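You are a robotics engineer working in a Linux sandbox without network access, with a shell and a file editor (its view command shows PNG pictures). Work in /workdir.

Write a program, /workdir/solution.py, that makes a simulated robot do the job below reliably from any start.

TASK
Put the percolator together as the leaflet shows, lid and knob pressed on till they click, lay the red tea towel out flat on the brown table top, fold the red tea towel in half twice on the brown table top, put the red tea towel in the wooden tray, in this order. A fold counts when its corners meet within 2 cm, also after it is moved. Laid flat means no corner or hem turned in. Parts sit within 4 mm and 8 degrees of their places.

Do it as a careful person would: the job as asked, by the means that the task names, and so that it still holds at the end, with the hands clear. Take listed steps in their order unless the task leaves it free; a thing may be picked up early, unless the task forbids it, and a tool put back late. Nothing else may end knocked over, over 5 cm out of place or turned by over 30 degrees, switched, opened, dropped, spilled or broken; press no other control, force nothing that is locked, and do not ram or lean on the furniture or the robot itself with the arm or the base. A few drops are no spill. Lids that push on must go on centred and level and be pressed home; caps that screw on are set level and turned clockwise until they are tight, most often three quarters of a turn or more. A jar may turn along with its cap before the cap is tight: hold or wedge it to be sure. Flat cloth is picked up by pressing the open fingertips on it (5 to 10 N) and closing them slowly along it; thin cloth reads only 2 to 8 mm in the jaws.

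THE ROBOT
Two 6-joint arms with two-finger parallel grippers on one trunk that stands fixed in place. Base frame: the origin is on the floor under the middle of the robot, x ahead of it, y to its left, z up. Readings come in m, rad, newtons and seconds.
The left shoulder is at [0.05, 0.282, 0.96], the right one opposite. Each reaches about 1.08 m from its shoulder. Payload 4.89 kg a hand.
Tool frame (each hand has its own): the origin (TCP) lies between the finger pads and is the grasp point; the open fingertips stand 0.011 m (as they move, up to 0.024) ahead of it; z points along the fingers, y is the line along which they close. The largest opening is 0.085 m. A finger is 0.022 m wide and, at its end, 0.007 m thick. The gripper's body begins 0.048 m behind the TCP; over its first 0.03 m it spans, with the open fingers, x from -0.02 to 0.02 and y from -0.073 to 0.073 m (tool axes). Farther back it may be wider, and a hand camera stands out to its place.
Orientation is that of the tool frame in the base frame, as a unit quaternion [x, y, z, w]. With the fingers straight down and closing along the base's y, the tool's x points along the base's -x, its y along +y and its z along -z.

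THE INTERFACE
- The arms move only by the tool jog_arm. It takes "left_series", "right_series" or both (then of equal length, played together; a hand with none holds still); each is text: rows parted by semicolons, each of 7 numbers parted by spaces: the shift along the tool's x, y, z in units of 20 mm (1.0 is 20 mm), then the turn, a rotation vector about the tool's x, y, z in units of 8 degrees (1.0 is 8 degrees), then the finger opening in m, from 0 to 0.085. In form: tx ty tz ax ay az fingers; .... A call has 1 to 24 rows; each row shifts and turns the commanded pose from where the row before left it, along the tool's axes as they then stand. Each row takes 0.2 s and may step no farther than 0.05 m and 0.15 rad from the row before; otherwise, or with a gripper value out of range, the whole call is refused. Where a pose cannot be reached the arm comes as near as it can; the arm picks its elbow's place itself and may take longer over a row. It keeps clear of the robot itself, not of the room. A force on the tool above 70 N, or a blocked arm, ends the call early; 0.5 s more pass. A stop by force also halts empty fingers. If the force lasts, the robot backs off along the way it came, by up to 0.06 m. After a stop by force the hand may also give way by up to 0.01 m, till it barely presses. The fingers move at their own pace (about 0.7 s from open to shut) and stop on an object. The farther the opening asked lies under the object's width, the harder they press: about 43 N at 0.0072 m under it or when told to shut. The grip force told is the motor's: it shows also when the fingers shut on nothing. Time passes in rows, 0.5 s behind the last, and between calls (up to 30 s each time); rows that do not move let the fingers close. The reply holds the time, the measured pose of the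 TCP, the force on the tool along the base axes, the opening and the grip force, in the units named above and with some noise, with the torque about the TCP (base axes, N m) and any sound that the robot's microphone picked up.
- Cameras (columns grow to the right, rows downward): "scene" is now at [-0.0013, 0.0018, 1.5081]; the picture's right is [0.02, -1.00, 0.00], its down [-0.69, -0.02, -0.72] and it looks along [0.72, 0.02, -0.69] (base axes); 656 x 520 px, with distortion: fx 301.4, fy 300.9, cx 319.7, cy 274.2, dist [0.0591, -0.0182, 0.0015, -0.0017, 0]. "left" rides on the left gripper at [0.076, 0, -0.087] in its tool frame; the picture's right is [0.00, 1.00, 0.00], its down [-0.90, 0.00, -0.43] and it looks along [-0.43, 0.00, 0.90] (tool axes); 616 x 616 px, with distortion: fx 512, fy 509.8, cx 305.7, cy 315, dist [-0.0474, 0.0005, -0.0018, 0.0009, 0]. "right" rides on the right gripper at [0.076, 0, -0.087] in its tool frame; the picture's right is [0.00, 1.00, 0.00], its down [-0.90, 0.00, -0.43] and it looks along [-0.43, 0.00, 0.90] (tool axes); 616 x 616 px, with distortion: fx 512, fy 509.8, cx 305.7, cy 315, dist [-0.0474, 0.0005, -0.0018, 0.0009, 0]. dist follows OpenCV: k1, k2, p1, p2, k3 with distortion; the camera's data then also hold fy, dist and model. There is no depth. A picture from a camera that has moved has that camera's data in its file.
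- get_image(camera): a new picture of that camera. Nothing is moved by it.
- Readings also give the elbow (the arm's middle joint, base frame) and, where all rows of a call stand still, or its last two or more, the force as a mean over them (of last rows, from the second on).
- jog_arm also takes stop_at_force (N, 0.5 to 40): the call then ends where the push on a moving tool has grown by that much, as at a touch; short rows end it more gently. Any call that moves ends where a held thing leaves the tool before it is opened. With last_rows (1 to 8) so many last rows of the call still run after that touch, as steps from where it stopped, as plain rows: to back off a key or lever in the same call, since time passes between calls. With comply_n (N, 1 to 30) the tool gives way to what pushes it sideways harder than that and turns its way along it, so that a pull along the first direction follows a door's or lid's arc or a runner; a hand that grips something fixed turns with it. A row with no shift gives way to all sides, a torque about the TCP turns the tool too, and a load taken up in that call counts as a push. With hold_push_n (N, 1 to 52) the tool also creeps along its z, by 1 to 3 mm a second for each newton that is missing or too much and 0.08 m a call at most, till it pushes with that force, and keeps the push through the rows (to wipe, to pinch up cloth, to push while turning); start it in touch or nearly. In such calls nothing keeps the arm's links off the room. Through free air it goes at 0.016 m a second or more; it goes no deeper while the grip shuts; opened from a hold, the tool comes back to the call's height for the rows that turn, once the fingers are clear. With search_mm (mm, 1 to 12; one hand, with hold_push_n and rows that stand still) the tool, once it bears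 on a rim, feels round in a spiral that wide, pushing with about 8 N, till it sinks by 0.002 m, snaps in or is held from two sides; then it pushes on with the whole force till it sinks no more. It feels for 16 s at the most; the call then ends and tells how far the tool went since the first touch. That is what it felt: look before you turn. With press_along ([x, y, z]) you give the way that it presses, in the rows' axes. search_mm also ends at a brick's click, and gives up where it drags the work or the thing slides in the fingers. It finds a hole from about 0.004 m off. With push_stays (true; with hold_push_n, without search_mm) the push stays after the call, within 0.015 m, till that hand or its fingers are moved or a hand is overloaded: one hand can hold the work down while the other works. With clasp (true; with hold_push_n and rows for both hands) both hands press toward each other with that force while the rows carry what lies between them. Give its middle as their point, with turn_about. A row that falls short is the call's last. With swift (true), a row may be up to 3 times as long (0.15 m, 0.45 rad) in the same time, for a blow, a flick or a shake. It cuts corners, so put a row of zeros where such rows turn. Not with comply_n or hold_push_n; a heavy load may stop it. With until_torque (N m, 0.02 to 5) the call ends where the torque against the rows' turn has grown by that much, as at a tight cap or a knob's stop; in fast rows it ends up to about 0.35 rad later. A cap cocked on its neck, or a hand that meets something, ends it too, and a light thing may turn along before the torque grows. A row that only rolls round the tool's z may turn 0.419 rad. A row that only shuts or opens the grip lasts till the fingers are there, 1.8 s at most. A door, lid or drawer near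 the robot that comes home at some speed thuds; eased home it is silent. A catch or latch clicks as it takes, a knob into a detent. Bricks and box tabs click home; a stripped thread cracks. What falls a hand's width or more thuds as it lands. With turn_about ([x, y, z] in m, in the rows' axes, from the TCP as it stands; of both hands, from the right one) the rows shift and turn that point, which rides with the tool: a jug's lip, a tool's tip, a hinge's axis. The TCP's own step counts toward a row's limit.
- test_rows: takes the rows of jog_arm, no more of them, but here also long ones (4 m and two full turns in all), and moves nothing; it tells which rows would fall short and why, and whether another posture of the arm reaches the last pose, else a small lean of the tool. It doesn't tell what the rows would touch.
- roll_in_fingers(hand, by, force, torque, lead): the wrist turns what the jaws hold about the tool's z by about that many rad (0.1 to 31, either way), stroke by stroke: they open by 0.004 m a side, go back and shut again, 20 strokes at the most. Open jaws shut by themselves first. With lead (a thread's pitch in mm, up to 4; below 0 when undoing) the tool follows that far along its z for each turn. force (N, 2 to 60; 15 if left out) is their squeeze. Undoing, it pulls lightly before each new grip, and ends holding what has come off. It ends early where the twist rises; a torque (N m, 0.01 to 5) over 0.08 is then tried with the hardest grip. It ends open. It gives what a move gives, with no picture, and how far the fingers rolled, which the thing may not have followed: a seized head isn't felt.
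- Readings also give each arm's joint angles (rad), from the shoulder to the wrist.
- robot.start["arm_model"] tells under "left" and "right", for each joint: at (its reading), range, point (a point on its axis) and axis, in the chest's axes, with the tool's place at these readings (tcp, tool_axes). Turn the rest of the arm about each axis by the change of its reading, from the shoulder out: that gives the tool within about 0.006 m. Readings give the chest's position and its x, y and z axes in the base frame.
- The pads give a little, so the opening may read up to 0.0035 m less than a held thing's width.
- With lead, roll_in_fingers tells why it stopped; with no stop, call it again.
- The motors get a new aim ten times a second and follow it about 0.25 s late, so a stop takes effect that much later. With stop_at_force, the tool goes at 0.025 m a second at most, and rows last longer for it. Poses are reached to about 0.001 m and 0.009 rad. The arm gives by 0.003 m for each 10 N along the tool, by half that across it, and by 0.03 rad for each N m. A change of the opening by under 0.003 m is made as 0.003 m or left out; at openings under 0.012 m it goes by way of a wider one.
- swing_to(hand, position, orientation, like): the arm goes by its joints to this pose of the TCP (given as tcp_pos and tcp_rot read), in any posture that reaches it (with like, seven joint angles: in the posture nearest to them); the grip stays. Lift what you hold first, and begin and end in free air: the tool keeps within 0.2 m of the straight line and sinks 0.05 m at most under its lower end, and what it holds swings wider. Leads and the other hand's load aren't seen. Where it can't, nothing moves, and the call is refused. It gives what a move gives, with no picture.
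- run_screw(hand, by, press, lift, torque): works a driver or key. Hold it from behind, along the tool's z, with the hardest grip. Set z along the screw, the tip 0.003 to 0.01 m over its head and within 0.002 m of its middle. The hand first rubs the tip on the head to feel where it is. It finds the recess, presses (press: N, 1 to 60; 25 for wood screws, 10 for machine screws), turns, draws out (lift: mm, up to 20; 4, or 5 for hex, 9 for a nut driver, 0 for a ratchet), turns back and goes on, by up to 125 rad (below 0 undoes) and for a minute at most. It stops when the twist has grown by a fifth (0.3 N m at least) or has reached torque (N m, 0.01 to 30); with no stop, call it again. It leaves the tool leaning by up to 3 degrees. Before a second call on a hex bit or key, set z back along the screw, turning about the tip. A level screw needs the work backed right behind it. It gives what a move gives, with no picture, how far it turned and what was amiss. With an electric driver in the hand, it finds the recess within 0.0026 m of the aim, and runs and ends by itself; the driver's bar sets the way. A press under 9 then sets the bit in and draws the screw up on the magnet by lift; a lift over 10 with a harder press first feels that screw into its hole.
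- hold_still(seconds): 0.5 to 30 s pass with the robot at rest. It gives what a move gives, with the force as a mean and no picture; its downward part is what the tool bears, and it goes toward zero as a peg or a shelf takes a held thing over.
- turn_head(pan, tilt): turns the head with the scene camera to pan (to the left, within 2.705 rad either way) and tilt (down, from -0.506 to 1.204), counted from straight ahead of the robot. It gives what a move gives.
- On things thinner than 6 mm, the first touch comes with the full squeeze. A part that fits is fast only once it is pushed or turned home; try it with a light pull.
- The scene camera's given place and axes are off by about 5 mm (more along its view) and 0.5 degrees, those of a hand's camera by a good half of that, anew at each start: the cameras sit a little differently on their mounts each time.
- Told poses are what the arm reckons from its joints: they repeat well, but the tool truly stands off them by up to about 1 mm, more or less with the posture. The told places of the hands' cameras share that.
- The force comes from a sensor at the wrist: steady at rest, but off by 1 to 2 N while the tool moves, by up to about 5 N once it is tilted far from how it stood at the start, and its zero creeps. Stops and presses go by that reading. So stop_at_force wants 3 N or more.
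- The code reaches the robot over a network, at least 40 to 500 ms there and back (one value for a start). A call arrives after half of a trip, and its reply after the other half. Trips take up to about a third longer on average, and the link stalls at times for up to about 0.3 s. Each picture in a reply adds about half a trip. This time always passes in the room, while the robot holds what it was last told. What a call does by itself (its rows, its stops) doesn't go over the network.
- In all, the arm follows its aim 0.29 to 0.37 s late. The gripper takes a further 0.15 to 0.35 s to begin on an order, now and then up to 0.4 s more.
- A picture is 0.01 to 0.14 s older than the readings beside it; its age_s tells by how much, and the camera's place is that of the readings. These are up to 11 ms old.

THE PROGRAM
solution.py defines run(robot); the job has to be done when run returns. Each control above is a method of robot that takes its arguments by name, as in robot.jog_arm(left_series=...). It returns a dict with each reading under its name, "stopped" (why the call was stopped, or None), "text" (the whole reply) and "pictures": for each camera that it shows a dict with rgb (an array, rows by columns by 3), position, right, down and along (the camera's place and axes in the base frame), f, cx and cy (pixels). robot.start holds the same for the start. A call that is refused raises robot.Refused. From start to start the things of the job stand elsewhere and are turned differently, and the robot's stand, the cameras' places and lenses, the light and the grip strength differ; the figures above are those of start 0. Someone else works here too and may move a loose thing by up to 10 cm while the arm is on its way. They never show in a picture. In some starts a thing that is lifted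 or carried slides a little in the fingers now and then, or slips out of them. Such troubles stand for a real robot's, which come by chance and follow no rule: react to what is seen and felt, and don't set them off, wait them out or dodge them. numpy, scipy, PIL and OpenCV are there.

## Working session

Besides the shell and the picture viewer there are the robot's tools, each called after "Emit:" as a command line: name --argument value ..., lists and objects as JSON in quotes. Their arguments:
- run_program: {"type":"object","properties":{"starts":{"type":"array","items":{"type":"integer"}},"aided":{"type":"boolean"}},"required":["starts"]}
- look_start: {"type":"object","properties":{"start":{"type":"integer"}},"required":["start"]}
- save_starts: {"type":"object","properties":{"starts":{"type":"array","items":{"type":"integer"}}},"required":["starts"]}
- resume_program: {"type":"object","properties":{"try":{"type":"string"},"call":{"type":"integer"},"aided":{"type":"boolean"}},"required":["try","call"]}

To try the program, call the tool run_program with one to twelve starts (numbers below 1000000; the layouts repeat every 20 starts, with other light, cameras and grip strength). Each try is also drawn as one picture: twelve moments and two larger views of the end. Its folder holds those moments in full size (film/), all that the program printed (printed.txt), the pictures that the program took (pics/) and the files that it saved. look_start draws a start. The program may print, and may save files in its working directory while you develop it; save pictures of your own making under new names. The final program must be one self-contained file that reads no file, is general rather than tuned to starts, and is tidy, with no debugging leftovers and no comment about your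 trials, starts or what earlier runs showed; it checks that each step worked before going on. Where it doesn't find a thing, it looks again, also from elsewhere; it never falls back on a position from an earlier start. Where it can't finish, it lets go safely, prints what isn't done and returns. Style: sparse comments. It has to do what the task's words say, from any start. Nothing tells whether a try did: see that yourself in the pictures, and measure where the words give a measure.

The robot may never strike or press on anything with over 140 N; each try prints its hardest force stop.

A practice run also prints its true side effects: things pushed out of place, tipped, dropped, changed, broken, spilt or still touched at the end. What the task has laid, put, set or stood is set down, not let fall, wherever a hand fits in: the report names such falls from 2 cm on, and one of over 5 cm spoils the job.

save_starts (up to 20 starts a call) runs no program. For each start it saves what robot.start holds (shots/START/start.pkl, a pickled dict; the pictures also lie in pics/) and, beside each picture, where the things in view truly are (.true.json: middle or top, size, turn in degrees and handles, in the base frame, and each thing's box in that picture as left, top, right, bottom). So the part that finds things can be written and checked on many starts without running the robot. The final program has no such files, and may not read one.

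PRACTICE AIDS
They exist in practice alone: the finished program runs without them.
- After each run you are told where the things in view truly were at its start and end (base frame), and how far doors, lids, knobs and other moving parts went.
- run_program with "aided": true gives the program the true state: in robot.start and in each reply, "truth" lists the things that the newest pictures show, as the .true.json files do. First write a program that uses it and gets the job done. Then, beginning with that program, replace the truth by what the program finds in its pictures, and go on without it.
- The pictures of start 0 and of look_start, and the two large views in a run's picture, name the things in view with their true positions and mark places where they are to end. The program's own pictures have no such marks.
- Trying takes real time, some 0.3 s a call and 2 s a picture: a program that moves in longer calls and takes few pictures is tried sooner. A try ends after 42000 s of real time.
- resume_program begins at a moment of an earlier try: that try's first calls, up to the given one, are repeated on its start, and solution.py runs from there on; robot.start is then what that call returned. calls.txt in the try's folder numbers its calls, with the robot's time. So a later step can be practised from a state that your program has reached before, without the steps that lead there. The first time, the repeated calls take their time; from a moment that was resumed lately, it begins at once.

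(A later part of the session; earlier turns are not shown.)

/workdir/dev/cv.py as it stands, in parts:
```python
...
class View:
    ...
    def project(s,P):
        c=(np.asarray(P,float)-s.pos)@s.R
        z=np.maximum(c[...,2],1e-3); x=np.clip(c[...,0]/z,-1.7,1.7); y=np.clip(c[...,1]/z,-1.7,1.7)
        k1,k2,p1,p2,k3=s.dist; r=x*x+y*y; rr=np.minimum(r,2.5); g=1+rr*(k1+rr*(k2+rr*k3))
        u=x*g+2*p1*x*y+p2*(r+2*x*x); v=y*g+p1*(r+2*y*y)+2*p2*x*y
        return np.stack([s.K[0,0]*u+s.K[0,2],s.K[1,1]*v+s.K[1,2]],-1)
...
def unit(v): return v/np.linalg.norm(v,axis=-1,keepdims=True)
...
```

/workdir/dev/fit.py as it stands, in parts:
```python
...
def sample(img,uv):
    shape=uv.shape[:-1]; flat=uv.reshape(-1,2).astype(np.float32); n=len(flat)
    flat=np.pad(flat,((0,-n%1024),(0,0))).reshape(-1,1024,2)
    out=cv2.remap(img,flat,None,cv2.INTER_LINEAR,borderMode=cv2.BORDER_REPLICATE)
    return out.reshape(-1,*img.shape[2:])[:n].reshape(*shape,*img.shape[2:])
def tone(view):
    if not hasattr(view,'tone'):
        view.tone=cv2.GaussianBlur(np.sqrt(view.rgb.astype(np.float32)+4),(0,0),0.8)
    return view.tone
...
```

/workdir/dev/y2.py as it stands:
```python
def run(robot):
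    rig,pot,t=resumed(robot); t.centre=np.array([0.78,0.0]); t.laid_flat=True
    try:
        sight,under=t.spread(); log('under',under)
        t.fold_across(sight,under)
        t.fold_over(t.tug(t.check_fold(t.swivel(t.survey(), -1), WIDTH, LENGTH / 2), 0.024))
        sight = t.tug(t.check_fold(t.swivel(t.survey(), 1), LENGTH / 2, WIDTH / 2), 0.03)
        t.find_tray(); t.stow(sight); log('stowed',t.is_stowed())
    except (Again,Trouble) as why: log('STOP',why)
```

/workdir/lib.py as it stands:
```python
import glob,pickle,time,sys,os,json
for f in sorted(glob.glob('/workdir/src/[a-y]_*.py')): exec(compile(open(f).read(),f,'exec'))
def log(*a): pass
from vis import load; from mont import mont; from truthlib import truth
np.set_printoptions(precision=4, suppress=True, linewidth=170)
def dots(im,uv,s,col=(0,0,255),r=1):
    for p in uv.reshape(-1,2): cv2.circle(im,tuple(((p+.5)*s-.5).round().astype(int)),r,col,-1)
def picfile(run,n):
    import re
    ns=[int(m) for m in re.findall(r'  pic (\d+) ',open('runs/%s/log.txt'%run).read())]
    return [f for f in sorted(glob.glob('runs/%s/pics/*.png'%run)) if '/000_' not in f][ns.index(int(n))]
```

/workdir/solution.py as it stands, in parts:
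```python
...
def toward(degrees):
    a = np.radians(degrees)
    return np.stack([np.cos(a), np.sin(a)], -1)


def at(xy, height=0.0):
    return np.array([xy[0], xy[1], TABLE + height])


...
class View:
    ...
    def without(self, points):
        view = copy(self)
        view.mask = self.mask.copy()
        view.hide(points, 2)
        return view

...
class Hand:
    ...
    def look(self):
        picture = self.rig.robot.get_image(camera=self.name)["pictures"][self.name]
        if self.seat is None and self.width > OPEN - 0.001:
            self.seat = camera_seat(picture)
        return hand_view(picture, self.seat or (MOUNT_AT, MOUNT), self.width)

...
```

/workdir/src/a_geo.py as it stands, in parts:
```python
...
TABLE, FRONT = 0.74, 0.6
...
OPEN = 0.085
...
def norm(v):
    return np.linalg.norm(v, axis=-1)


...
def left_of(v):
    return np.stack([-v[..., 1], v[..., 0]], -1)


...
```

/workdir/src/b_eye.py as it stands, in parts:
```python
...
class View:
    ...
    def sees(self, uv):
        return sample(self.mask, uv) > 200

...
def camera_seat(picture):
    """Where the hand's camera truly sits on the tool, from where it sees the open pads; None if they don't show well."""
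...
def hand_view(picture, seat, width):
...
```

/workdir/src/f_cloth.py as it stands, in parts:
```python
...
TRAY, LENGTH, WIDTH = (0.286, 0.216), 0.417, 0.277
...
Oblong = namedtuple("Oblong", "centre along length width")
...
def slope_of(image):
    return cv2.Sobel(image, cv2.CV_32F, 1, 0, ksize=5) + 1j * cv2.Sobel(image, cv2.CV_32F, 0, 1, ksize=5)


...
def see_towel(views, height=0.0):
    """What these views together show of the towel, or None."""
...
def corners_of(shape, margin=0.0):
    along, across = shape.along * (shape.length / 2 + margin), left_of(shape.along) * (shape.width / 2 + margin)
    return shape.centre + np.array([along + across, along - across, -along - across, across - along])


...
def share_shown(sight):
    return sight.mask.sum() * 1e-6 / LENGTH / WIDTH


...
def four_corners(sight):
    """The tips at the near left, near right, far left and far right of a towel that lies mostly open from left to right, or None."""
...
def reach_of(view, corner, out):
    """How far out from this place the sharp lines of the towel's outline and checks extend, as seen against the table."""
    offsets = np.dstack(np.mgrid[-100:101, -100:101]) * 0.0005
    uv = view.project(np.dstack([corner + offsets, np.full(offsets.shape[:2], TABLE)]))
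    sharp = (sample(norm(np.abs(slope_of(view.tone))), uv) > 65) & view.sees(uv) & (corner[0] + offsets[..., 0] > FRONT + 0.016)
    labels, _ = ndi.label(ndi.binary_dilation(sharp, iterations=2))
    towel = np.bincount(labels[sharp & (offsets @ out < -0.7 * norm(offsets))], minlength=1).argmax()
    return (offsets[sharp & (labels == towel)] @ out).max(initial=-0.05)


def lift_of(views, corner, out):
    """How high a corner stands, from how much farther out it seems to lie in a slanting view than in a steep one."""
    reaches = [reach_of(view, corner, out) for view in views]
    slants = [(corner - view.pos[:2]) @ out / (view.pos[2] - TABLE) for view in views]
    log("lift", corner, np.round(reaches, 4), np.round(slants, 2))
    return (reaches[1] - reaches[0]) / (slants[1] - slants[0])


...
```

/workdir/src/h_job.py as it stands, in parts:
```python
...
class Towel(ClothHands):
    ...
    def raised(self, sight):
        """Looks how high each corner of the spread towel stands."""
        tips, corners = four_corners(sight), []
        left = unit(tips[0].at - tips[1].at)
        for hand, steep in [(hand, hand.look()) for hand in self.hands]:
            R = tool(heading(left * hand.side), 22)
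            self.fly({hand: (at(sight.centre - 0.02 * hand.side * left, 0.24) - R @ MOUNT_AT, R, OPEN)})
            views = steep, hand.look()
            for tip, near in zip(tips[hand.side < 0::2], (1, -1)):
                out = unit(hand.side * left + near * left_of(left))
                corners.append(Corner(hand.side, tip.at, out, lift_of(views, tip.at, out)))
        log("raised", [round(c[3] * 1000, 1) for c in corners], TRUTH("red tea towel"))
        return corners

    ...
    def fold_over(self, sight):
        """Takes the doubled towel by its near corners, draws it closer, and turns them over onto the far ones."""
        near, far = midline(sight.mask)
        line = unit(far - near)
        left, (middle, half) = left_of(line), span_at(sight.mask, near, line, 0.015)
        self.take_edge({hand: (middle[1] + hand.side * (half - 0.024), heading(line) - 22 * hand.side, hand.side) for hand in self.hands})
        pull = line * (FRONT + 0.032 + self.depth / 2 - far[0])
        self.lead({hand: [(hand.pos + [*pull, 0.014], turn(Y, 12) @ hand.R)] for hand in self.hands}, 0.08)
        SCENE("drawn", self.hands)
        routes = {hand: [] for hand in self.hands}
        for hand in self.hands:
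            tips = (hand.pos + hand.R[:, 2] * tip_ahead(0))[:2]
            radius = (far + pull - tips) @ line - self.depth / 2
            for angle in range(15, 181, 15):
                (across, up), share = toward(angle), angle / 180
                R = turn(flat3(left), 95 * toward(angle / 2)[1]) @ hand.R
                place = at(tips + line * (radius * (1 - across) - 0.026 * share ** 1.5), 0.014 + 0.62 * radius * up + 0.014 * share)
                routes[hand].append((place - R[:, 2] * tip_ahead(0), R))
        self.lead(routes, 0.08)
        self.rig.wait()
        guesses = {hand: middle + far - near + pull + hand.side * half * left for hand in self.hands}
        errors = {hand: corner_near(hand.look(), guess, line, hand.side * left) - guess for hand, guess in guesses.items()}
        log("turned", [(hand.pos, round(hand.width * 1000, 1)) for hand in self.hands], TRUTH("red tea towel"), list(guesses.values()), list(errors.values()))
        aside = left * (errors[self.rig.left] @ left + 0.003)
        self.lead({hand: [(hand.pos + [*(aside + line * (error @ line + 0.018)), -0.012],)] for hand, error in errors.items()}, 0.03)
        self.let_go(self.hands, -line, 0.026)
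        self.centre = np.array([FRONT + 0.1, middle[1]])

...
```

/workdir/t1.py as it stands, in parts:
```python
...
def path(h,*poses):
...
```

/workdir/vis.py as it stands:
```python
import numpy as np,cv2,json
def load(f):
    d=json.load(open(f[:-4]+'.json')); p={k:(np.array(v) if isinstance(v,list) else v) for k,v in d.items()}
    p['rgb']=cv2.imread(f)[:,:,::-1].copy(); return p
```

```bash
cd /workdir; grep -v "  pic " runs/050_start1001/log.txt | cut -c1-330
```

```text
388.4 sight True [0.7794 0.0023] [([0.64, -0.206], 90, np.float64(0.71)), ([0.641, 0.211], 94, np.float64(0.52)), ([0.916, -0.205], 95, np.float64(0.42)), ([0.923, 0.203], 80, np.float64(-0.16))] {'own_corners': [[0.642, 0.212, 0.741], [0.914, 0.197, 0.762], [0.916, -0.203, 0.741], [0.64, -0.205, 0.742]], 'lies_open': 1.0, 'top_
388.4 flat? 0.999 [0.417  0.4085 0.2815 0.276  0.4984 0.4976] [(94, np.float64(0.52)), (90, np.float64(0.71)), (80, np.float64(-0.16)), (95, np.float64(0.42))] {'own_corners': [[0.642, 0.212, 0.741], [0.914, 0.197, 0.762], [0.916, -0.203, 0.741], [0.64, -0.205, 0.742]], 'lies_open': 1.0, 'top_z': 0.762}
393.9 lift [0.6414 0.2109] [0.0011 0.0028] [0.1  1.09]
393.9 lift [0.9228 0.2034] [0.0043 0.0166] [0.56 1.09]
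398.4 lift [ 0.64   -0.2061] [ 0.     -0.0078] [0.1  1.08]
398.4 lift [ 0.916 -0.205] [0.0014 0.0021] [0.55 1.06]
398.4 raised [np.float64(1.8), np.float64(23.2), np.float64(-7.9), np.float64(1.4)] {'own_corners': [[0.642, 0.212, 0.741], [0.914, 0.197, 0.762], [0.916, -0.203, 0.741], [0.64, -0.205, 0.742]], 'lies_open': 1.0, 'top_z': 0.762}
398.4 iron [0.9228 0.2034] [0.7095 0.7047] 0.082
405.3 anchored [(array([0.8841, 0.1654, 0.7712]), 0.0, array([-0., -0.,  1.]))] {'own_corners': [[0.642, 0.212, 0.741], [0.914, 0.197, 0.762], [0.916, -0.203, 0.741], [0.64, -0.205, 0.742]], 'lies_open': 1.0, 'top_z': 0.762} 
411.4 swept [(array([0.9154, 0.1954, 0.7537]), 82.3, array([-1., -1.,  4.]))] {'own_corners': [[0.642, 0.212, 0.741], [0.917, 0.204, 0.753], [0.916, -0.203, 0.741], [0.64, -0.205, 0.742]], 'lies_open': 1.0, 'top_z': 0.753} 
417.5 sight True [0.7792 0.002 ] [([0.64, -0.206], 90, np.float64(0.68)), ([0.641, 0.211], 92, np.float64(0.58)), ([0.917, -0.206], 93, np.float64(0.49)), ([0.923, 0.208], 74, np.float64(-0.35))] {'own_corners': [[0.642, 0.212, 0.741], [0.916, 0.204, 0.753], [0.916, -0.203, 0.741], [0.64, -0.205, 0.742]], 'lies_open': 1.0, 'top_
417.5 flat? 1.0 [0.417  0.4133 0.2816 0.2775 0.4998 0.5012] [(92, np.float64(0.58)), (90, np.float64(0.68)), (74, np.float64(-0.35)), (93, np.float64(0.49))] {'own_corners': [[0.642, 0.212, 0.741], [0.916, 0.204, 0.753], [0.916, -0.203, 0.741], [0.64, -0.205, 0.742]], 'lies_open': 1.0, 'top_z': 0.753}
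423.1 lift [0.641 0.211] [0.0011 0.0028] [0.11 1.1 ]
423.1 lift [0.9226 0.2078] [0.0021 0.0011] [0.57 1.1 ]
427.8 lift [ 0.6396 -0.206 ] [0.     0.0039] [0.11 1.09]
427.8 lift [ 0.9171 -0.2055] [0.0007 0.0004] [0.55 1.07]
427.8 raised [np.float64(1.8), np.float64(-2.0), np.float64(3.9), np.float64(-0.7)] {'own_corners': [[0.642, 0.212, 0.741], [0.916, 0.204, 0.753], [0.916, -0.203, 0.741], [0.64, -0.205, 0.742]], 'lies_open': 1.0, 'top_z': 0.753}
427.8 under 1
432.9 moved? 0.0 0.02 0.32 11555 2865
432.9 moved? 0.0 0.06 0.37 11926 3427
435.9 over [(array([0.658 , 0.002 , 0.7708]), 43.7, array([0., 0., 1.])), (array([0.8892, 0.0016, 0.7705]), 44.4, array([0., 1., 1.]))] {'own_corners': [[0.642, 0.212, 0.741], [0.916, 0.204, 0.753], [0.916, -0.203, 0.741], [0.64, -0.205, 0.742]], 'lies_open': 1.0, 'top_z': 0.753} 
446.6 shut [(array([0.6611, 0.0016, 0.7677]), 2.9, array([1., 1., 9.])), (array([0.8909, 0.0022, 0.7671]), 2.4, array([-1.,  0.,  8.]))] {'own_corners': [[0.643, 0.191, 0.741], [0.917, 0.183, 0.754], [0.916, -0.188, 0.742], [0.641, -0.185, 0.742]], 'lies_open': 0.91, 'top_z': 0.759} 
448.7 lifted [(array([0.66  , 0.0019, 0.7718]), 2.9, array([-0.,  1.,  0.])), (array([0.8901, 0.0024, 0.7722]), 2.4, array([0., 0., 0.]))] {'own_corners': [[0.643, 0.191, 0.741], [0.917, 0.183, 0.753], [0.916, -0.188, 0.742], [0.641, -0.185, 0.742]], 'lies_open': 0.92, 'top_z': 0.764} 
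455.6 hung [(array([0.5634, 0.1027, 0.9879]), 2.4), (array([ 0.5639, -0.1278,  0.9868]), 2.4)] {'own_corners': [[0.559, 0.119, 0.771], [0.582, -0.146, 0.779], [0.53, -0.153, 0.775], [0.545, 0.116, 0.771]], 'lies_open': 0.08, 'top_z': 0.978} MEET [ 14  53 265 266 269 274]
461.2 down [(array([0.8146, 0.1017, 0.7736]), 2.9, array([-0., -1.,  1.])), (array([ 0.8156, -0.1286,  0.7745]), 2.4, array([-0., -0., -0.]))] {'own_corners': [[0.623, 0.121, 0.741], [0.622, -0.155, 0.741], [0.623, -0.157, 0.744], [0.618, 0.118, 0.744]], 'lies_open': 0.49, 'top_z': 0.765} MEET [  4   7 273 275 276 278]
463.9 opened [(array([0.8261, 0.102 , 0.7717]), 23.6, array([ 0., -1.,  0.])), (array([ 0.8273, -0.1285,  0.7725]), 23.6, array([ 0., -0.,  0.]))] {'own_corners': [[0.625, 0.122, 0.741], [0.622, -0.155, 0.741], [0.623, -0.157, 0.744], [0.62, 0.119, 0.744]], 'lies_open': 0.51, 'top_z': 0.75} MEET [  4   7 274 276 277 279]
471.0 sight True [ 0.7234 -0.0172] [([0.622, -0.157], 90, np.float64(0.73)), ([0.834, 0.12], 89, np.float64(0.67)), ([0.829, -0.156], 92, np.float64(0.66)), ([0.619, 0.122], 91, np.float64(0.63))] {'own_corners': [[0.625, 0.122, 0.741], [0.622, -0.155, 0.741], [0.623, -0.157, 0.744], [0.62, 0.119, 0.744]], 'lies_open': 0.51, 'to
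471.0 swivel? -89.35261726984226
485.3 stroked [(array([ 0.7693, -0.0204,  0.756 ]), 75.6, array([-0., -1.,  7.]))] {'own_corners': [[0.899, 0.087, 0.741], [0.626, 0.07, 0.741], [0.624, 0.068, 0.743], [0.895, 0.092, 0.744]], 'lies_open': 0.5, 'top_z': 0.749} MEET [  3   7 270 272 274 276]
490.8 sight True [ 0.7691 -0.0202] [([0.638, -0.134], 90, np.float64(0.7)), ([0.623, 0.071], 88, np.float64(0.64)), ([0.913, -0.117], 88, np.float64(0.58)), ([0.899, 0.093], 94, np.float64(0.53))] {'own_corners': [[0.899, 0.087, 0.741], [0.625, 0.07, 0.741], [0.624, 0.069, 0.743], [0.896, 0.092, 0.743]], 'lies_open': 0.51, 'top_
490.8 swivel? -3.86074223682224
490.8 folded? [1.9299 3.3494] 0.975 ('W', array([206., 208., 210.]), 'D', array([278., 278., 278.])) {'own_corners': [[0.899, 0.087, 0.741], [0.625, 0.07, 0.741], [0.624, 0.069, 0.743], [0.896, 0.092, 0.743]], 'lies_open': 0.51, 'top_z': 0.749} MEET [  2   6 272 273 275 276]
490.8 edge? [ 0.6302 -0.0297] 3.892962602970408
494.6 moved? 0.0 0.04 0.27 14923 897
501.5 stroked [(array([ 0.6257, -0.0206,  0.7565]), 75.6, array([ 1., -1.,  3.]))] {'own_corners': [[0.852, 0.081, 0.741], [0.579, 0.079, 0.731], [0.575, 0.078, 0.736], [0.849, 0.086, 0.744]], 'lies_open': 0.51, 'top_z': 0.748} MEET [  6   7 270 273 274 277]
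506.9 sight True [ 0.7314 -0.0187] [([0.855, -0.122], 90, np.float64(0.69)), ([0.852, 0.087], 92, np.float64(0.61))] {'own_corners': [[0.852, 0.081, 0.741], [0.579, 0.079, 0.73], [0.575, 0.078, 0.736], [0.849, 0.086, 0.744]], 'lies_open': 0.5, 'top_z': 0.748}
506.9 edge? [ 0.577  -0.0193] 0.22176337510946129
519.9 round [(array([0.593 , 0.0576, 0.7451]), 85.2, array([-0.,  3.,  1.])), (array([ 0.5926, -0.0997,  0.7458]), 85.2, array([ 2.,  3., -1.]))] {'own_corners': [[0.852, 0.081, 0.741], [0.579, 0.079, 0.73], [0.575, 0.078, 0.736], [0.849, 0.086, 0.744]], 'lies_open': 0.5, 'top_z': 0.748} MEET [  7   7 270 273 274 277]
524.5 gripped [(array([0.5715, 0.0667, 0.7514]), 2.4, array([2., 3., 5.])), (array([ 0.5714, -0.1095,  0.7522]), 2.4, array([3., 4., 3.]))] {'own_corners': [[0.85, 0.081, 0.741], [0.575, 0.079, 0.752], [0.573, 0.078, 0.753], [0.847, 0.086, 0.744]], 'lies_open': 0.52, 'top_z': 0.753} MEET [  2   7 272 274 275 277]
527.6 drawn [(array([0.4879, 0.0663, 0.7663]), 2.4), (array([ 0.4877, -0.1096,  0.7656]), 2.4)] {'own_corners': [[0.763, 0.077, 0.741], [0.491, 0.078, 0.765], [0.49, 0.077, 0.766], [0.76, 0.082, 0.744]], 'lies_open': 0.51, 'top_z': 0.766} MEET [  2   7 270 271 273 274]
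534.7 turned [(array([0.7441, 0.0673, 0.7853]), 2.4), (array([ 0.7455, -0.1079,  0.7853]), 2.4)] {'own_corners': [[0.763, 0.078, 0.741], [0.742, 0.08, 0.781], [0.743, 0.078, 0.782], [0.76, 0.082, 0.744]], 'lies_open': 0.25, 'top_z': 0.786} [array([0.7703, 0.0826]), array([ 0.7711, -0.1239])] [array([-0.0055,  0.0025]), array([-0
537.4 down [(array([0.7555, 0.0728, 0.774 ]), 2.4, array([-1., -1.,  2.])), (array([ 0.7558, -0.1023,  0.774 ]), 2.4, array([-1., -1.,  2.]))] {'own_corners': [[0.768, 0.079, 0.741], [0.754, 0.085, 0.77], [0.755, 0.083, 0.77], [0.764, 0.084, 0.749]], 'lies_open': 0.26, 'top_z': 0.775} MEET [ 2 10 23 23 32 33]
540.1 opened [(array([0.7458, 0.0746, 0.7808]), 26.0, array([ 0., -1., -0.])), (array([ 0.7455, -0.1037,  0.7803]), 25.6, array([ 1., -1., -0.]))] {'own_corners': [[0.768, 0.079, 0.741], [0.744, 0.08, 0.781], [0.756, 0.082, 0.773], [0.766, 0.084, 0.744]], 'lies_open': 0.26, 'top_z': 0.781} MEET [ 6 15 31 34 43 47]
547.6 sight True [ 0.7009 -0.0167] [([0.633, -0.118], 97, np.float64(0.53)), ([0.772, 0.086], 89, np.float64(0.43)), ([0.63, 0.088], 87, np.float64(0.39)), ([0.773, -0.119], 101, np.float64(-0.66)), ([0.765, -0.125], 111, np.float64(-1.76))] {'own_corners': [[0.767, 0.079, 0.741], [0.765, 0.08, 0.759], [0.769, 0.084, 0.743], [0.
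547.6 swivel? 90.0
563.2 stroked [(array([ 0.7381, -0.0206,  0.7574]), 76.0, array([-0.,  0.,  9.]))] {'own_corners': [[0.647, 0.047, 0.741], [0.642, 0.044, 0.758], [0.642, 0.048, 0.743], [0.643, 0.046, 0.742]], 'lies_open': 0.26, 'top_z': 0.758} MEET [ 2  4  5 16 16 18]
564.9   !! 101 ['stopped in row 4 (left hand): the held thing left the tool; the commanded pose is now the measured one']
568.1 sight True [ 0.7394 -0.0221] [([0.847, 0.046], 89, np.float64(0.65)), ([0.633, -0.088], 95, np.float64(0.51)), ([0.639, 0.048], 96, np.float64(0.42)), ([0.846, -0.092], 83, np.float64(0.35))] {'own_corners': [[0.645, 0.047, 0.741], [0.64, 0.044, 0.758], [0.64, 0.049, 0.743], [0.64, 0.046, 0.742]], 'lies_open': 0.26, 'top_z
568.1 swivel? 1.0479917366276936
568.1 folded? [5.1411 1.9094] 0.967 ('W', array([139., 139., 138.]), 'D', array([209., 208., 212.])) {'own_corners': [[0.645, 0.047, 0.741], [0.64, 0.044, 0.758], [0.64, 0.049, 0.743], [0.64, 0.046, 0.742]], 'lies_open': 0.26, 'top_z': 0.758} MEET [ 3  5  6 16 16 18]
568.1 edge? [ 0.6344 -0.0184] -2.042347777084006
571.9 moved? 0.0 0.04 0.23 13199 997
579.1 stroked [(array([ 0.6208, -0.0199,  0.7591]), 75.6, array([ 1., -0.,  4.]))] {'own_corners': [[0.579, 0.046, 0.734], [0.572, 0.043, 0.758], [0.574, 0.048, 0.738], [0.574, 0.045, 0.736]], 'lies_open': 0.26, 'top_z': 0.76} MEET [ 4  5  7 21 22 25]
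584.4 sight True [ 0.6935 -0.0204] [([0.782, -0.085], 89, np.float64(0.61)), ([0.781, 0.049], 88, np.float64(0.43))] {'own_corners': [[0.581, 0.046, 0.73], [0.569, 0.043, 0.751], [0.575, 0.048, 0.734], [0.576, 0.045, 0.732]], 'lies_open': 0.26, 'top_z': 0.756}
584.4 edge? [ 0.5705 -0.0196] -0.34896075660928294
584.4 tray [0.954 0.489] 0.5664800405502319 Oblong(centre=array([0.9041, 0.48  ]), along=array([0.9986, 0.0536]), length=0.286, width=0.216) 0.8375
589.0 tray [0.936 0.477] 0.7040639519691467 Oblong(centre=array([0.9309, 0.482 ]), along=array([0.9987, 0.0517]), length=0.286, width=0.216) 0.7
599.2 round [(array([0.5921, 0.0219, 0.7457]), 85.2, array([0., 2., 1.]))] {'own_corners': [[0.581, 0.046, 0.73], [0.569, 0.043, 0.751], [0.575, 0.048, 0.734], [0.576, 0.045, 0.732]], 'lies_open': 0.26, 'top_z': 0.756} MEET [ 4  5  7 19 20 24]
603.4 gripped [(array([0.5716, 0.0341, 0.7525]), 4.3, array([2., 1., 7.]))] {'own_corners': [[0.578, 0.048, 0.752], [0.568, 0.045, 0.757], [0.573, 0.049, 0.755], [0.573, 0.046, 0.753]], 'lies_open': 0.26, 'top_z': 0.757} MEET [ 4  5  6  6  7 12]
607.9 raised [(array([ 0.694 , -0.0267,  1.0079]), 4.0)] {'own_corners': [[0.7, -0.013, 1.009], [0.695, -0.019, 1.016], [0.698, -0.014, 1.014], [0.697, -0.016, 1.011]], 'lies_open': 0.1, 'top_z': 1.016} MEET [ 4  5  5  6  6 10]
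614.9 hung [(array([1.0337, 0.4182, 1.0341]), 4.0)] {'own_corners': [[1.04, 0.432, 1.035], [1.034, 0.426, 1.042], [1.037, 0.431, 1.04], [1.037, 0.429, 1.037]], 'lies_open': 0.11, 'top_z': 1.042} MEET [ 4  5  6  6  7 11]
614.9 tray shift [0. 0.]
620.0 drawn [(array([0.9039, 0.492 , 0.8741]), 4.0)] {'own_corners': [[0.91, 0.506, 0.875], [0.904, 0.5, 0.882], [0.908, 0.505, 0.88], [0.907, 0.502, 0.877]], 'lies_open': 0.19, 'top_z': 0.882} MEET [ 4  5  5  6  7 11]
623.1 down [(array([0.8394, 0.5295, 0.7881]), 4.0, array([1., 0., 1.]))] {'own_corners': [[0.845, 0.543, 0.789], [0.84, 0.537, 0.796], [0.843, 0.542, 0.794], [0.843, 0.54, 0.791]], 'lies_open': 0.25, 'top_z': 0.796} MEET [ 4  4  5  6  7 10]
626.1 opened [(array([0.8395, 0.5295, 0.7882]), 16.1, array([1., 0., 1.]))] {'own_corners': [[0.843, 0.545, 0.784], [0.847, 0.533, 0.794], [0.843, 0.543, 0.79], [0.841, 0.541, 0.787]], 'lies_open': 0.25, 'top_z': 0.794} MEET [ 4  5  6 11 12 16]
628.4 tray [0.921 0.48 ] 0.46097132563591003 Oblong(centre=array([0.9043, 0.4691]), along=array([0.9984, 0.056 ]), length=0.286, width=0.216) 0.6375
632.8 tray [0.936 0.477] 0.5826442241668701 Oblong(centre=array([0.9314, 0.4816]), along=array([0.9988, 0.0487]), length=0.286, width=0.216) 0.725
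632.8 stowed? [0.1121 0.0755]
632.8 folded? [ 3.4324 -1.0679] 0.958 ('W', array([136., 136., 138.]), 'D', array([204., 203., 205.])) {'own_corners': [[0.829, 0.555, 0.745], [0.83, 0.546, 0.763], [0.828, 0.554, 0.748], [0.826, 0.553, 0.747]], 'lies_open': 0.26, 'top_z': 0.763} MEET [ 2  3  4 17 18 20]
632.8 stowed True
```

```bash
cd /workdir && cat t56.py; grep -n "pic" runs/050_start1001/log.txt | head -16; ls runs/050_start1001/pics | grep png | head -20
```

```text
from lib import *
def V(f,run): c=f.split('_')[-1][:-4]; return hand_view(load(f),camera_seat(load('runs/%s/pics/000_%s.png'%(run,c))),OPEN)
def tile(v,corner,out,txt):
    offsets=np.dstack(np.mgrid[-100:101,-100:101])*0.0005
    uv=v.project(np.dstack([corner+offsets,np.full(offsets.shape[:2],TABLE)]))
    im=sample(v.rgb,uv)[:,:,::-1].copy(); sharp=sample(norm(np.abs(slope_of(v.tone))),uv)>45
    im[sharp]=im[sharp]*0.5+(0,120,0); r=reach_of(v,corner,out); im[np.abs(offsets@out-r)<0.0003]=255
    im=im[::-1,::-1].copy(); cv2.putText(im,'%s %.1f'%(txt,r*1000),(3,14),0,0.5,(255,255,0),1); return im
ims=[]
def four(views,txt,more=()):
    s=see_towel(views); tips=four_corners(s); left=unit(tips[0].at-tips[1].at)
    for k in range(2):
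      for vs in [views]+list(more):
        side=1-2*k
        for tip,near in zip(tips[k::2],(1,-1)): ims.append(tile(vs[k],tip.at,unit(side*left+near*left_of(left)),txt))
for d in sorted(glob.glob('runs/047_start*')):
    fs=[f for f in sorted(glob.glob(d+'/pics/*.png')) if '/000_' not in f]; run=d[5:]
    for a,b in list(zip(fs,fs[1:]))[::-1]:
        if a.endswith('left.png') and b.endswith('right.png'):
            vs=[V(a,run),V(b,run)]
            if vs[0].tool_pos[2]<1.1: continue
            s=see_towel(vs)
            if s and share_shown(s)>0.94: four(vs,d[-2:]); break
fs=[f for f in sorted(glob.glob('runs/049_start1001/pics/*.png')) if '/000_' not in f]
vs=[V(f,'047_start1001') for f in fs[3:7]]; four(vs[:2],'x',[vs[2:]])
while len(ims)%8: ims.append(ims[0]*0)
cv2.imwrite('v/a.png',np.vstack([np.hstack(ims[i:i+8]) for i in range(0,len(ims),8)]))
1:388.4   pic 2 left
2:388.4   pic 3 right
5:388.4   pic 4 left
6:388.4   pic 5 right
7:393.9   pic 7 left
10:398.4   pic 9 right
15:405.3   pic 12 left
17:411.4   pic 14 left
19:417.5   pic 17 left
20:417.5   pic 18 right
23:417.5   pic 19 left
24:417.5   pic 20 right
25:423.1   pic 22 left
28:427.8   pic 24 right
33:432.9   pic 26 left
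35:432.9   pic 27 right
227_right.png
230_left.png
231_right.png
232_left.png
233_right.png
235_left.png
237_right.png
240_left.png
243_left.png
246_left.png
247_right.png
248_left.png
249_right.png
251_left.png
253_right.png
255_left.png
257_right.png
259_left.png
260_right.png
262_left.png
```

```bash
cd /workdir && cat > t59.py <<'E'
from lib import *
run='047_start1001'; d='runs/050_start1001/pics/'
def V(f): c=f.split('_')[-1]; return hand_view(load(d+f+'.png'),camera_seat(load('runs/%s/pics/000_%s.png'%(run,c))),OPEN)
def tile(v,corner,out,txt):
    offsets=np.dstack(np.mgrid[-100:101,-100:101])*0.0005
    uv=v.project(np.dstack([corner+offsets,np.full(offsets.shape[:2],TABLE)]))
    im=sample(v.rgb,uv)[:,:,::-1].copy(); g=sample(norm(np.abs(slope_of(v.tone))),uv)
    r=reach_of(v,corner,out); im[np.abs(offsets@out-r)<0.0002]=255
    g=cv2.cvtColor(np.clip(g*2,0,255).astype(np.uint8),cv2.COLOR_GRAY2BGR); g[g[...,0]>130]=(0,200,0)
    im=np.vstack([im[::-1,::-1],g[::-1,::-1]]); im=cv2.resize(im,None,fx=1.25,fy=1.25); cv2.putText(im,'%s %.1f'%(txt,r*1000),(3,14),0,0.5,(255,255,0),1); return im
o=unit(np.array([1,1.]))
ims=[tile(V('232_left'),np.array([.9228,.2034]),o,'a'),tile(V('235_left'),np.array([.9228,.2034]),o,'a'),
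tile(V('248_left'),np.array([.9226,.2078]),o,'b'),tile(V('251_left'),np.array([.9226,.2078]),o,'b'),
tile(V('233_right'),np.array([.64,-.2061]),-o,'c'),tile(V('237_right'),np.array([.64,-.2061]),-o,'c')]
cv2.imwrite('v/a.png',np.hstack(ims))
E
python3 t59.py
```

```text
(no output)
```

View /workdir/v/a.png

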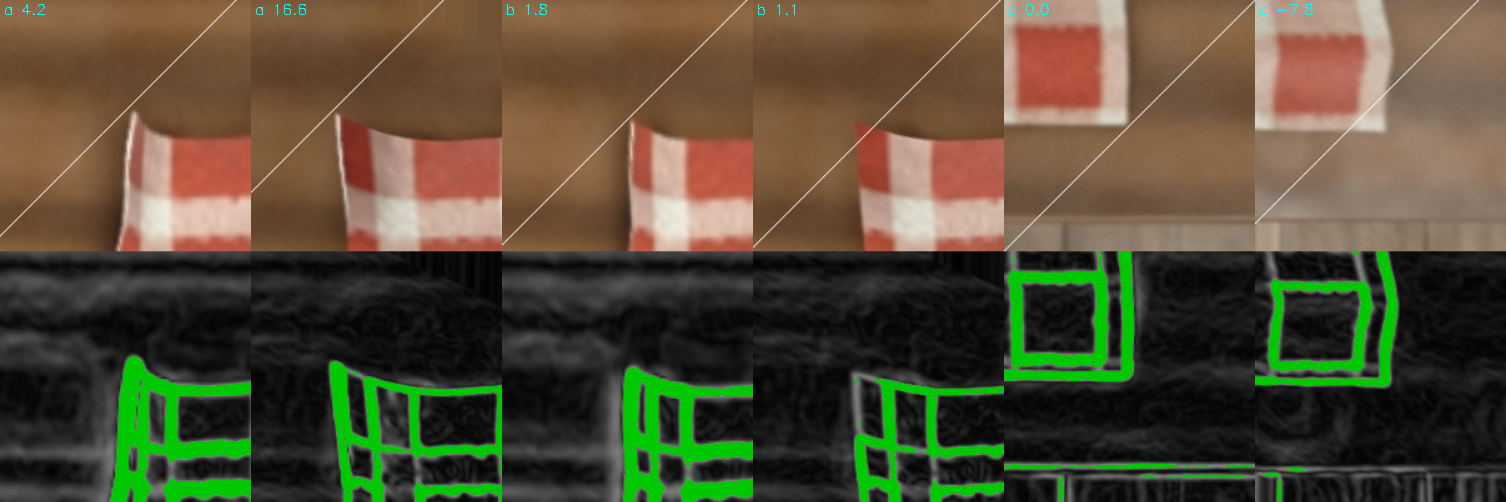

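```bash
cd /workdir && cat > t60.py <<'E'
from lib import *
def V(f,run): c=f.split('_')[-1][:-4]; return hand_view(load(f),camera_seat(load('runs/%s/pics/000_%s.png'%(run,c))),OPEN)
K=float(sys.argv[1]); TH=float(sys.argv[2]); DI=int(sys.argv[3])
def strength(v):
    return norm(np.abs(slope_of(v.tone*K-(K-1)*v.tone.mean(2,keepdims=True))))
def reach(view,corner,out):
    offsets = np.dstack(np.mgrid[-100:101, -100:101]) * 0.0005
    uv = view.project(np.dstack([corner + offsets, np.full(offsets.shape[:2], TABLE)]))
    g=sample(strength(view),uv)
    sharp = (g > TH) & view.sees(uv) & (corner[0] + offsets[..., 0] > FRONT + 0.016)
    labels, _ = ndi.label(ndi.binary_dilation(sharp, iterations=DI))
    towel = np.bincount(labels[sharp & (offsets @ out < -0.7 * norm(offsets))], minlength=1).argmax()
    wood=g[(np.maximum(offsets[...,0]*np.sign(out[0]),offsets[...,1]*np.sign(out[1]))>0.025)&view.sees(uv) & (corner[0] + offsets[..., 0] > FRONT + 0.016)]
    return (offsets[sharp & (labels == towel)] @ out).max(initial=-0.05),g,uv,offsets,wood.max()
def tile(v,corner,out,txt):
    r,g,uv,offsets,w=reach(v,corner,out)
    im=sample(v.rgb,uv)[:,:,::-1].copy(); sharp=g>TH
    im[sharp]=im[sharp]*0.5+(0,120,0); im[np.abs(offsets@out-r)<0.0003]=255
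    im=im[::-1,::-1].copy(); cv2.putText(im,'%s %.1f w%d'%(txt,r*1000,w),(3,14),0,0.5,(255,255,0),1); print('%s %.1f w%d'%(txt,r*1000,w),end=' | '); return im
ims=[]
def four(views,txt,more=()):
    s=see_towel(views); tips=four_corners(s); left=unit(tips[0].at-tips[1].at)
    for k in range(2):
      for vs in [views]+list(more):
        side=1-2*k
        for tip,near in zip(tips[k::2],(1,-1)): ims.append(tile(vs[k],tip.at,unit(side*left+near*left_of(left)),txt))
    print()
if not os.path.exists('/tmp/flat047.pkl'):
  pairs=[]
  for d in sorted(glob.glob('runs/047_start*')):
    fs=[f for f in sorted(glob.glob(d+'/pics/*.png')) if '/000_' not in f]; run=d[5:]
    for a,b in list(zip(fs,fs[1:]))[::-1]:
        if a.endswith('left.png') and b.endswith('right.png'):
            vs=[V(a,run),V(b,run)]
            if vs[0].tool_pos[2]<1.1: continue
            s=see_towel(vs)
            if s and share_shown(s)>0.94: pairs.append((a,b,run)); break
  pickle.dump(pairs,open('/tmp/flat047.pkl','wb'))
for a,b,run in pickle.load(open('/tmp/flat047.pkl','rb')): four([V(a,run),V(b,run)],run[-2:])
d='runs/050_start1001/pics/%s.png'
for fs in(('232_left','233_right','235_left','237_right'),('248_left','249_right','251_left','253_right')):
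    vs=[V(d%f,'047_start1001') for f in fs]; four(vs[:2],'x',[vs[2:]])
while len(ims)%8: ims.append(ims[0]*0)
cv2.imwrite('v/a.png',np.vstack([np.hstack(ims[i:i+8]) for i in range(0,len(ims),8)]))
E
for k in 1 3 5; do echo K $k; python3 t60.py $k $((k*10+45)) 5; done
```

```text
K 1
00 0.0 w27 | 00 -0.7 w49 | 00 1.1 w41 | 00 0.7 w58 | 
01 1.1 w24 | 01 4.3 w44 | 01 -0.4 w31 | 01 1.4 w47 | 
02 0.4 w24 | 02 0.4 w44 | 02 1.1 w32 | 02 2.5 w50 | 
03 1.1 w35 | 03 1.4 w249 | 03 0.4 w29 | 03 1.8 w50 | 
04 0.0 w25 | 04 1.0 w73 | 04 0.7 w36 | 04 -0.1 w49 | 
05 0.0 w24 | 05 2.8 w48 | 05 0.7 w35 | 05 1.8 w52 | 
07 -0.7 w43 | 07 1.8 w342 | 07 0.3 w25 | 07 -0.0 w45 | 
08 0.7 w24 | 08 1.4 w41 | 08 0.0 w31 | 08 -0.4 w49 | 
09 0.4 w32 | 09 2.5 w317 | 09 1.1 w28 | 09 0.7 w42 | 
10 1.1 w22 | 10 0.7 w45 | 10 0.7 w35 | 10 2.5 w51 | 
11 1.8 w27 | 11 2.1 w44 | 11 0.7 w31 | 11 1.1 w44 | 
x 1.1 w24 | x 4.3 w44 | x 2.8 w20 | x 16.9 w30 | x 0.4 w27 | x 1.8 w45 | x 4.6 w22 | x 2.1 w34 | 
x 1.1 w24 | x 2.5 w46 | x 3.2 w20 | x 7.8 w32 | x 0.0 w29 | x 1.1 w45 | x 3.5 w22 | x 0.7 w35 | 
K 3
00 -0.0 w29 | 00 -0.7 w50 | 00 1.1 w44 | 00 1.1 w61 | 
01 1.1 w27 | 01 4.3 w45 | 01 -0.3 w33 | 01 1.4 w47 | 
02 0.4 w27 | 02 1.8 w45 | 02 1.1 w34 | 02 2.5 w53 | 
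03 1.1 w36 | 03 1.4 w254 | 03 0.4 w34 | 03 2.5 w50 | 
04 0.0 w28 | 04 0.7 w79 | 04 0.7 w38 | 04 -1.8 w50 | 
05 1.1 w27 | 05 2.5 w49 | 05 0.7 w38 | 05 2.1 w54 | 
07 -0.7 w44 | 07 1.4 w345 | 07 0.3 w28 | 07 1.0 w47 | 
08 0.7 w27 | 08 1.4 w44 | 08 0.0 w33 | 08 2.2 w50 | 
09 0.4 w35 | 09 2.5 w321 | 09 1.1 w30 | 09 0.7 w43 | 
10 1.4 w26 | 10 0.7 w45 | 10 0.7 w38 | 10 2.8 w51 | 
11 1.4 w29 | 11 2.1 w46 | 11 0.7 w32 | 11 1.1 w46 | 
x 0.7 w26 | x 4.3 w46 | x 2.5 w20 | x 16.6 w31 | x 0.7 w29 | x 1.8 w45 | x 4.6 w24 | x 2.1 w35 | 
x 1.1 w27 | x 2.5 w46 | x 2.8 w22 | x 8.8 w33 | x 0.0 w31 | x 1.1 w47 | x 3.5 w27 | x 0.7 w36 | 
K 5
00 -0.0 w42 | 00 -0.7 w60 | 00 1.1 w53 | 00 1.4 w68 | 
01 1.1 w38 | 01 4.3 w55 | 01 0.0 w38 | 01 1.4 w49 | 
02 0.4 w40 | 02 2.5 w50 | 02 1.1 w54 | 02 2.5 w61 | 
03 1.1 w48 | 03 1.4 w264 | 03 0.4 w44 | 03 3.2 w58 | 
04 0.0 w41 | 04 1.0 w90 | 04 0.7 w45 | 04 -1.8 w60 | 
05 1.4 w39 | 05 2.5 w52 | 05 0.7 w46 | 05 2.5 w69 | 
07 -0.7 w48 | 07 1.4 w354 | 07 0.3 w41 | 07 1.4 w60 | 
08 0.7 w40 | 08 1.1 w52 | 08 0.4 w45 | 08 2.5 w64 | 
09 0.4 w48 | 09 2.5 w327 | 09 1.1 w43 | 09 0.7 w49 | 
10 1.8 w35 | 10 0.7 w50 | 10 0.7 w49 | 10 3.2 w58 | 
11 1.4 w35 | 11 2.5 w49 | 11 1.1 w41 | 11 1.1 w52 | 
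x 0.7 w36 | x 4.3 w51 | x 2.5 w31 | x 16.6 w36 | x 0.7 w40 | x 1.8 w49 | x 4.6 w32 | x 2.5 w40 | 
x 1.1 w37 | x 2.5 w51 | x 2.5 w32 | x 9.2 w36 | x 0.4 w40 | x 1.4 w52 | x 3.5 w36 | x 1.1 w40 | 
```

```bash
cd /workdir && python3 - <<'E'
p='src/f_cloth.py'; s=open(p).read()
s=s.replace('''    sharp = (sample(norm(np.abs(slope_of(view.tone))), uv) > 65) & view.sees(uv) & (corner[0] + offsets[..., 0] > FRONT + 0.016)
    labels, _ = ndi.label(ndi.binary_dilation(sharp, iterations=2))
''','''    vivid = 3 * view.tone - 2 * view.tone.mean(2, keepdims=True)
    sharp = (sample(norm(np.abs(slope_of(vivid))), uv) > 75) & view.sees(uv) & (corner[0] + offsets[..., 0] > FRONT + 0.016)
    labels, _ = ndi.label(ndi.binary_dilation(sharp, iterations=5))
''')
open(p,'w').write(s)
p='src/h_job.py'; s=open(p).read()
s=s.replace('''        left = unit(tips[0].at - tips[1].at)
        for hand, steep in''','''        left = unit(tips[0].at - tips[1].at)
        tray = np.array([at(corner, height) for corner in corners_of(self.tray, 0.006) for height in (0, 0.036)])
        for hand, steep in''')
s=s.replace('''            views = steep, hand.look()
''','''            views = steep.without(tray), hand.look().without(tray)
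''')
open(p,'w').write(s)
E
cat > t61.py <<'E'
from lib import *
def V(f,run): c=f.split('_')[-1][:-4]; return hand_view(load(f),camera_seat(load('runs/%s/pics/000_%s.png'%(run,c))),OPEN)
d='runs/050_start1001/pics/%s.png'
T=Oblong(np.array([0.926,0.482]),toward(3),*TRAY); tray=np.array([at(c,h) for c in corners_of(T,0.006) for h in(0,0.036)])
for fs in(('232_left','233_right','235_left','237_right'),('248_left','249_right','251_left','253_right')):
    vs=[V(d%f,'047_start1001') for f in fs]; s=see_towel(vs[:2]); tips=four_corners(s); left=unit(tips[0].at-tips[1].at)
    print([round(1-v.without(tray).mask.sum()/v.mask.sum(),2) for v in vs])
    print([round(1000*lift_of([v.without(tray) for v in vs[k::2]],tip.at,unit((1-2*k)*left+near*left_of(left))),1) for k in(0,1) for tip,near in zip(tips[k::2],(1,-1))])
E
python3 t61.py
python3 res2.py 047_start1001 dev/y2.py; echo "PATIENCE=520" >> solution.py
```

```text
[np.float64(0.05), np.float64(0.0), np.float64(0.08), np.float64(0.0)]
[np.float64(1.8), np.float64(23.2), np.float64(4.0), np.float64(0.7)]
[np.float64(0.05), np.float64(0.0), np.float64(0.08), np.float64(0.0)]
[np.float64(1.8), np.float64(11.9), np.float64(3.6), np.float64(-0.7)]
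```

Emit:
resume_program --try "047_start1001" --call 188 --aided true

```text
start 1001: the program ran to its end; ended at 638 s after 140 calls; force stops 0; side effects: none; picture: runs/051_start1001/film.png
truly, at the start (base frame, m): percolator pot middle [0.89, -0.154, 0.802], turned 15.0 degrees; pump stem middle [0.679, -0.368, 0.798], turned 80.0 degrees; grounds basket middle [0.731, -0.15, 0.759], turned -109.0 degrees; spreader disc middle [0.725, -0.057, 0.747], turned 97.0 degrees; percolator lid middle [0.926, -0.351, 0.754], turned 108.0 degrees; lid knob middle [0.683, -0.253, 0.753], turned 30.0 degrees; red tea towel middle [0.915, 0.123, 0.758], its own corners [[0.814, 0.126, 0.741], [0.916, 0.17, 0.741], [1.091, 0.172, 0.741], [0.908, 0.026, 0.741]], 29% lying open; brown table top top [0.91, 0.1, 0.74], turned -90.0 degrees; wooden tray inside top [0.926, 0.482, 0.744], turned -87.0 degrees
truly, at the end (base frame, m): percolator pot middle [0.851, -0.461, 0.802], turned 15.0 degrees; percolator lid middle [0.849, -0.462, 0.873], turned 122.0 degrees; lid knob middle [0.849, -0.462, 0.89], turned 33.0 degrees; red tea towel middle [0.924, 0.486, 0.748], its own corners [[0.826, 0.555, 0.75], [0.826, 0.552, 0.748], [0.827, 0.556, 0.745], [0.827, 0.545, 0.753]], 26% lying open; brown table top top [0.91, 0.1, 0.74], turned -90.0 degrees; wooden tray inside top [0.926, 0.482, 0.744], turned -87.0 degrees; wooden tray middle [0.926, 0.482, 0.755], turned -87.0 degrees
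```

```bash
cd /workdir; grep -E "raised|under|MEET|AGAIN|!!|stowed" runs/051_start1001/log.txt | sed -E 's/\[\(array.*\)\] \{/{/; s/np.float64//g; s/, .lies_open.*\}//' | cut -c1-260
```

```text
398.7 raised [(1.8), (23.5), (3.6), (1.4)] {'own_corners': [[0.642, 0.212, 0.741], [0.914, 0.197, 0.762], [0.916, -0.203, 0.741], [0.64, -0.205, 0.742]]
427.8 raised [(1.4), (13.2), (3.3), (-0.7)] {'own_corners': [[0.642, 0.212, 0.741], [0.916, 0.204, 0.753], [0.916, -0.203, 0.741], [0.64, -0.205, 0.742]]
427.8 under -1
462.7 hung {'own_corners': [[0.548, -0.12, 0.773], [0.528, 0.146, 0.784], [0.578, 0.155, 0.776], [0.56, -0.114, 0.771]] MEET [ 14  51 262 267 270 277]
468.3 down {'own_corners': [[0.62, -0.121, 0.743], [0.626, 0.153, 0.756], [0.623, 0.159, 0.741], [0.622, -0.118, 0.741]] MEET [  4  16 271 274 277 280]
471.0 opened {'own_corners': [[0.622, -0.122, 0.743], [0.626, 0.153, 0.756], [0.624, 0.158, 0.741], [0.624, -0.119, 0.741]] MEET [  4  16 272 275 277 280]
492.5 stroked {'own_corners': [[0.628, 0.074, 0.743], [0.898, 0.086, 0.757], [0.903, 0.09, 0.741], [0.631, 0.072, 0.741]] MEET [  4  17 268 271 273 275]
497.9 folded? [4.7227 1.574 ] 0.972 ('W', array([207., 207., 207.]), 'D', array([280., 280., 277.])) {'own_corners': [[0.628, 0.074, 0.743], [0.899, 0.087, 0.756], [0.904, 0.09, 0.741], [0.631, 0.072, 0.741]] MEET [  4  16 269 272 274 276]
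508.6 stroked {'own_corners': [[0.577, 0.083, 0.737], [0.852, 0.077, 0.755], [0.857, 0.079, 0.741], [0.583, 0.081, 0.731]] MEET [  9  15 270 274 276 280]
526.7 round {'own_corners': [[0.578, 0.082, 0.736], [0.852, 0.077, 0.756], [0.857, 0.079, 0.741], [0.583, 0.08, 0.731]] MEET [  7  16 270 274 275 279]
531.2 gripped {'own_corners': [[0.577, 0.082, 0.752], [0.849, 0.078, 0.755], [0.854, 0.08, 0.741], [0.58, 0.08, 0.749]] MEET [  5  15 269 272 274 277]
534.2 drawn {'own_corners': [[0.492, 0.083, 0.764], [0.76, 0.076, 0.755], [0.766, 0.079, 0.741], [0.494, 0.081, 0.761]] MEET [  4  16 266 268 273 275]
544.2 down {'own_corners': [[0.759, 0.084, 0.768], [0.766, 0.08, 0.747], [0.77, 0.079, 0.741], [0.758, 0.083, 0.769]] MEET [ 2  7 22 24 30 31]
546.9 opened {'own_corners': [[0.758, 0.081, 0.775], [0.766, 0.079, 0.75], [0.769, 0.079, 0.741], [0.753, 0.08, 0.774]] MEET [ 5  9 26 27 36 37]
568.6 stroked {'own_corners': [[0.64, 0.056, 0.745], [0.642, 0.05, 0.743], [0.643, 0.053, 0.741], [0.64, 0.048, 0.748]] MEET [4 6 6 7 9 9]
574.0 folded? [7.2305 4.022 ] 0.959 ('W', array([142., 138., 138.]), 'D', array([210., 210., 212.])) {'own_corners': [[0.636, 0.054, 0.745], [0.638, 0.048, 0.743], [0.64, 0.051, 0.741], [0.636, 0.045, 0.748]] MEET [ 4  6  6  7  9 10]
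584.8 stroked {'own_corners': [[0.571, 0.053, 0.744], [0.574, 0.047, 0.743], [0.578, 0.05, 0.732], [0.571, 0.044, 0.748]] MEET [ 7  7 10 12 14 18]
604.6 round {'own_corners': [[0.572, 0.053, 0.736], [0.575, 0.047, 0.735], [0.581, 0.05, 0.727], [0.572, 0.044, 0.739]] MEET [ 6  7  9 10 13 16]
608.7 gripped {'own_corners': [[0.57, 0.054, 0.756], [0.572, 0.048, 0.754], [0.574, 0.051, 0.753], [0.569, 0.046, 0.756]] MEET [4 4 6 7 8 8]
613.4 raised {'own_corners': [[0.696, -0.01, 1.017], [0.696, -0.014, 1.013], [0.697, -0.011, 1.012], [0.694, -0.017, 1.015]] MEET [3 4 5 6 7 8]
620.4 hung {'own_corners': [[1.035, 0.431, 1.041], [1.035, 0.427, 1.037], [1.036, 0.43, 1.037], [1.034, 0.423, 1.039]] MEET [3 4 5 6 8 8]
625.4 drawn {'own_corners': [[0.907, 0.506, 0.883], [0.906, 0.502, 0.879], [0.908, 0.505, 0.878], [0.905, 0.498, 0.88]] MEET [4 4 5 6 8 9]
628.5 down {'own_corners': [[0.843, 0.543, 0.796], [0.842, 0.539, 0.792], [0.843, 0.542, 0.791], [0.841, 0.536, 0.794]] MEET [3 4 5 6 7 8]
630.9 opened {'own_corners': [[0.842, 0.544, 0.791], [0.841, 0.54, 0.788], [0.841, 0.544, 0.786], [0.842, 0.535, 0.79]] MEET [ 4  5  5  5  9 10]
637.5 stowed? [0.1127 0.0773]
637.5 folded? [ 4.5316 -1.1002] 0.956 ('W', array([137., 135., 136.]), 'D', array([205., 204., 206.])) {'own_corners': [[0.826, 0.555, 0.75], [0.826, 0.552, 0.748], [0.827, 0.556, 0.745], [0.827, 0.545, 0.753]] MEET [ 4  5  5  9 10 14]
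637.5 stowed True
```

```bash
cd /workdir && sed -i 's/line \* (error @ line + 0.018)/line * (error @ line + 0.02)/' src/h_job.py && python3 build.py && cp solution.py clean_v2.py && wc -l solution.py && grep -n -E "log\(|SHOT|SCENE|TRUTH|open\(" solution.py
```

```text
undefined set()
unused set()
attrs never read set()
1938 lines; longest 147
1938 solution.py
240:    x = np.log(cv2.GaussianBlur(rgb.astype(np.float32), (0, 0), blur) + 4)
```

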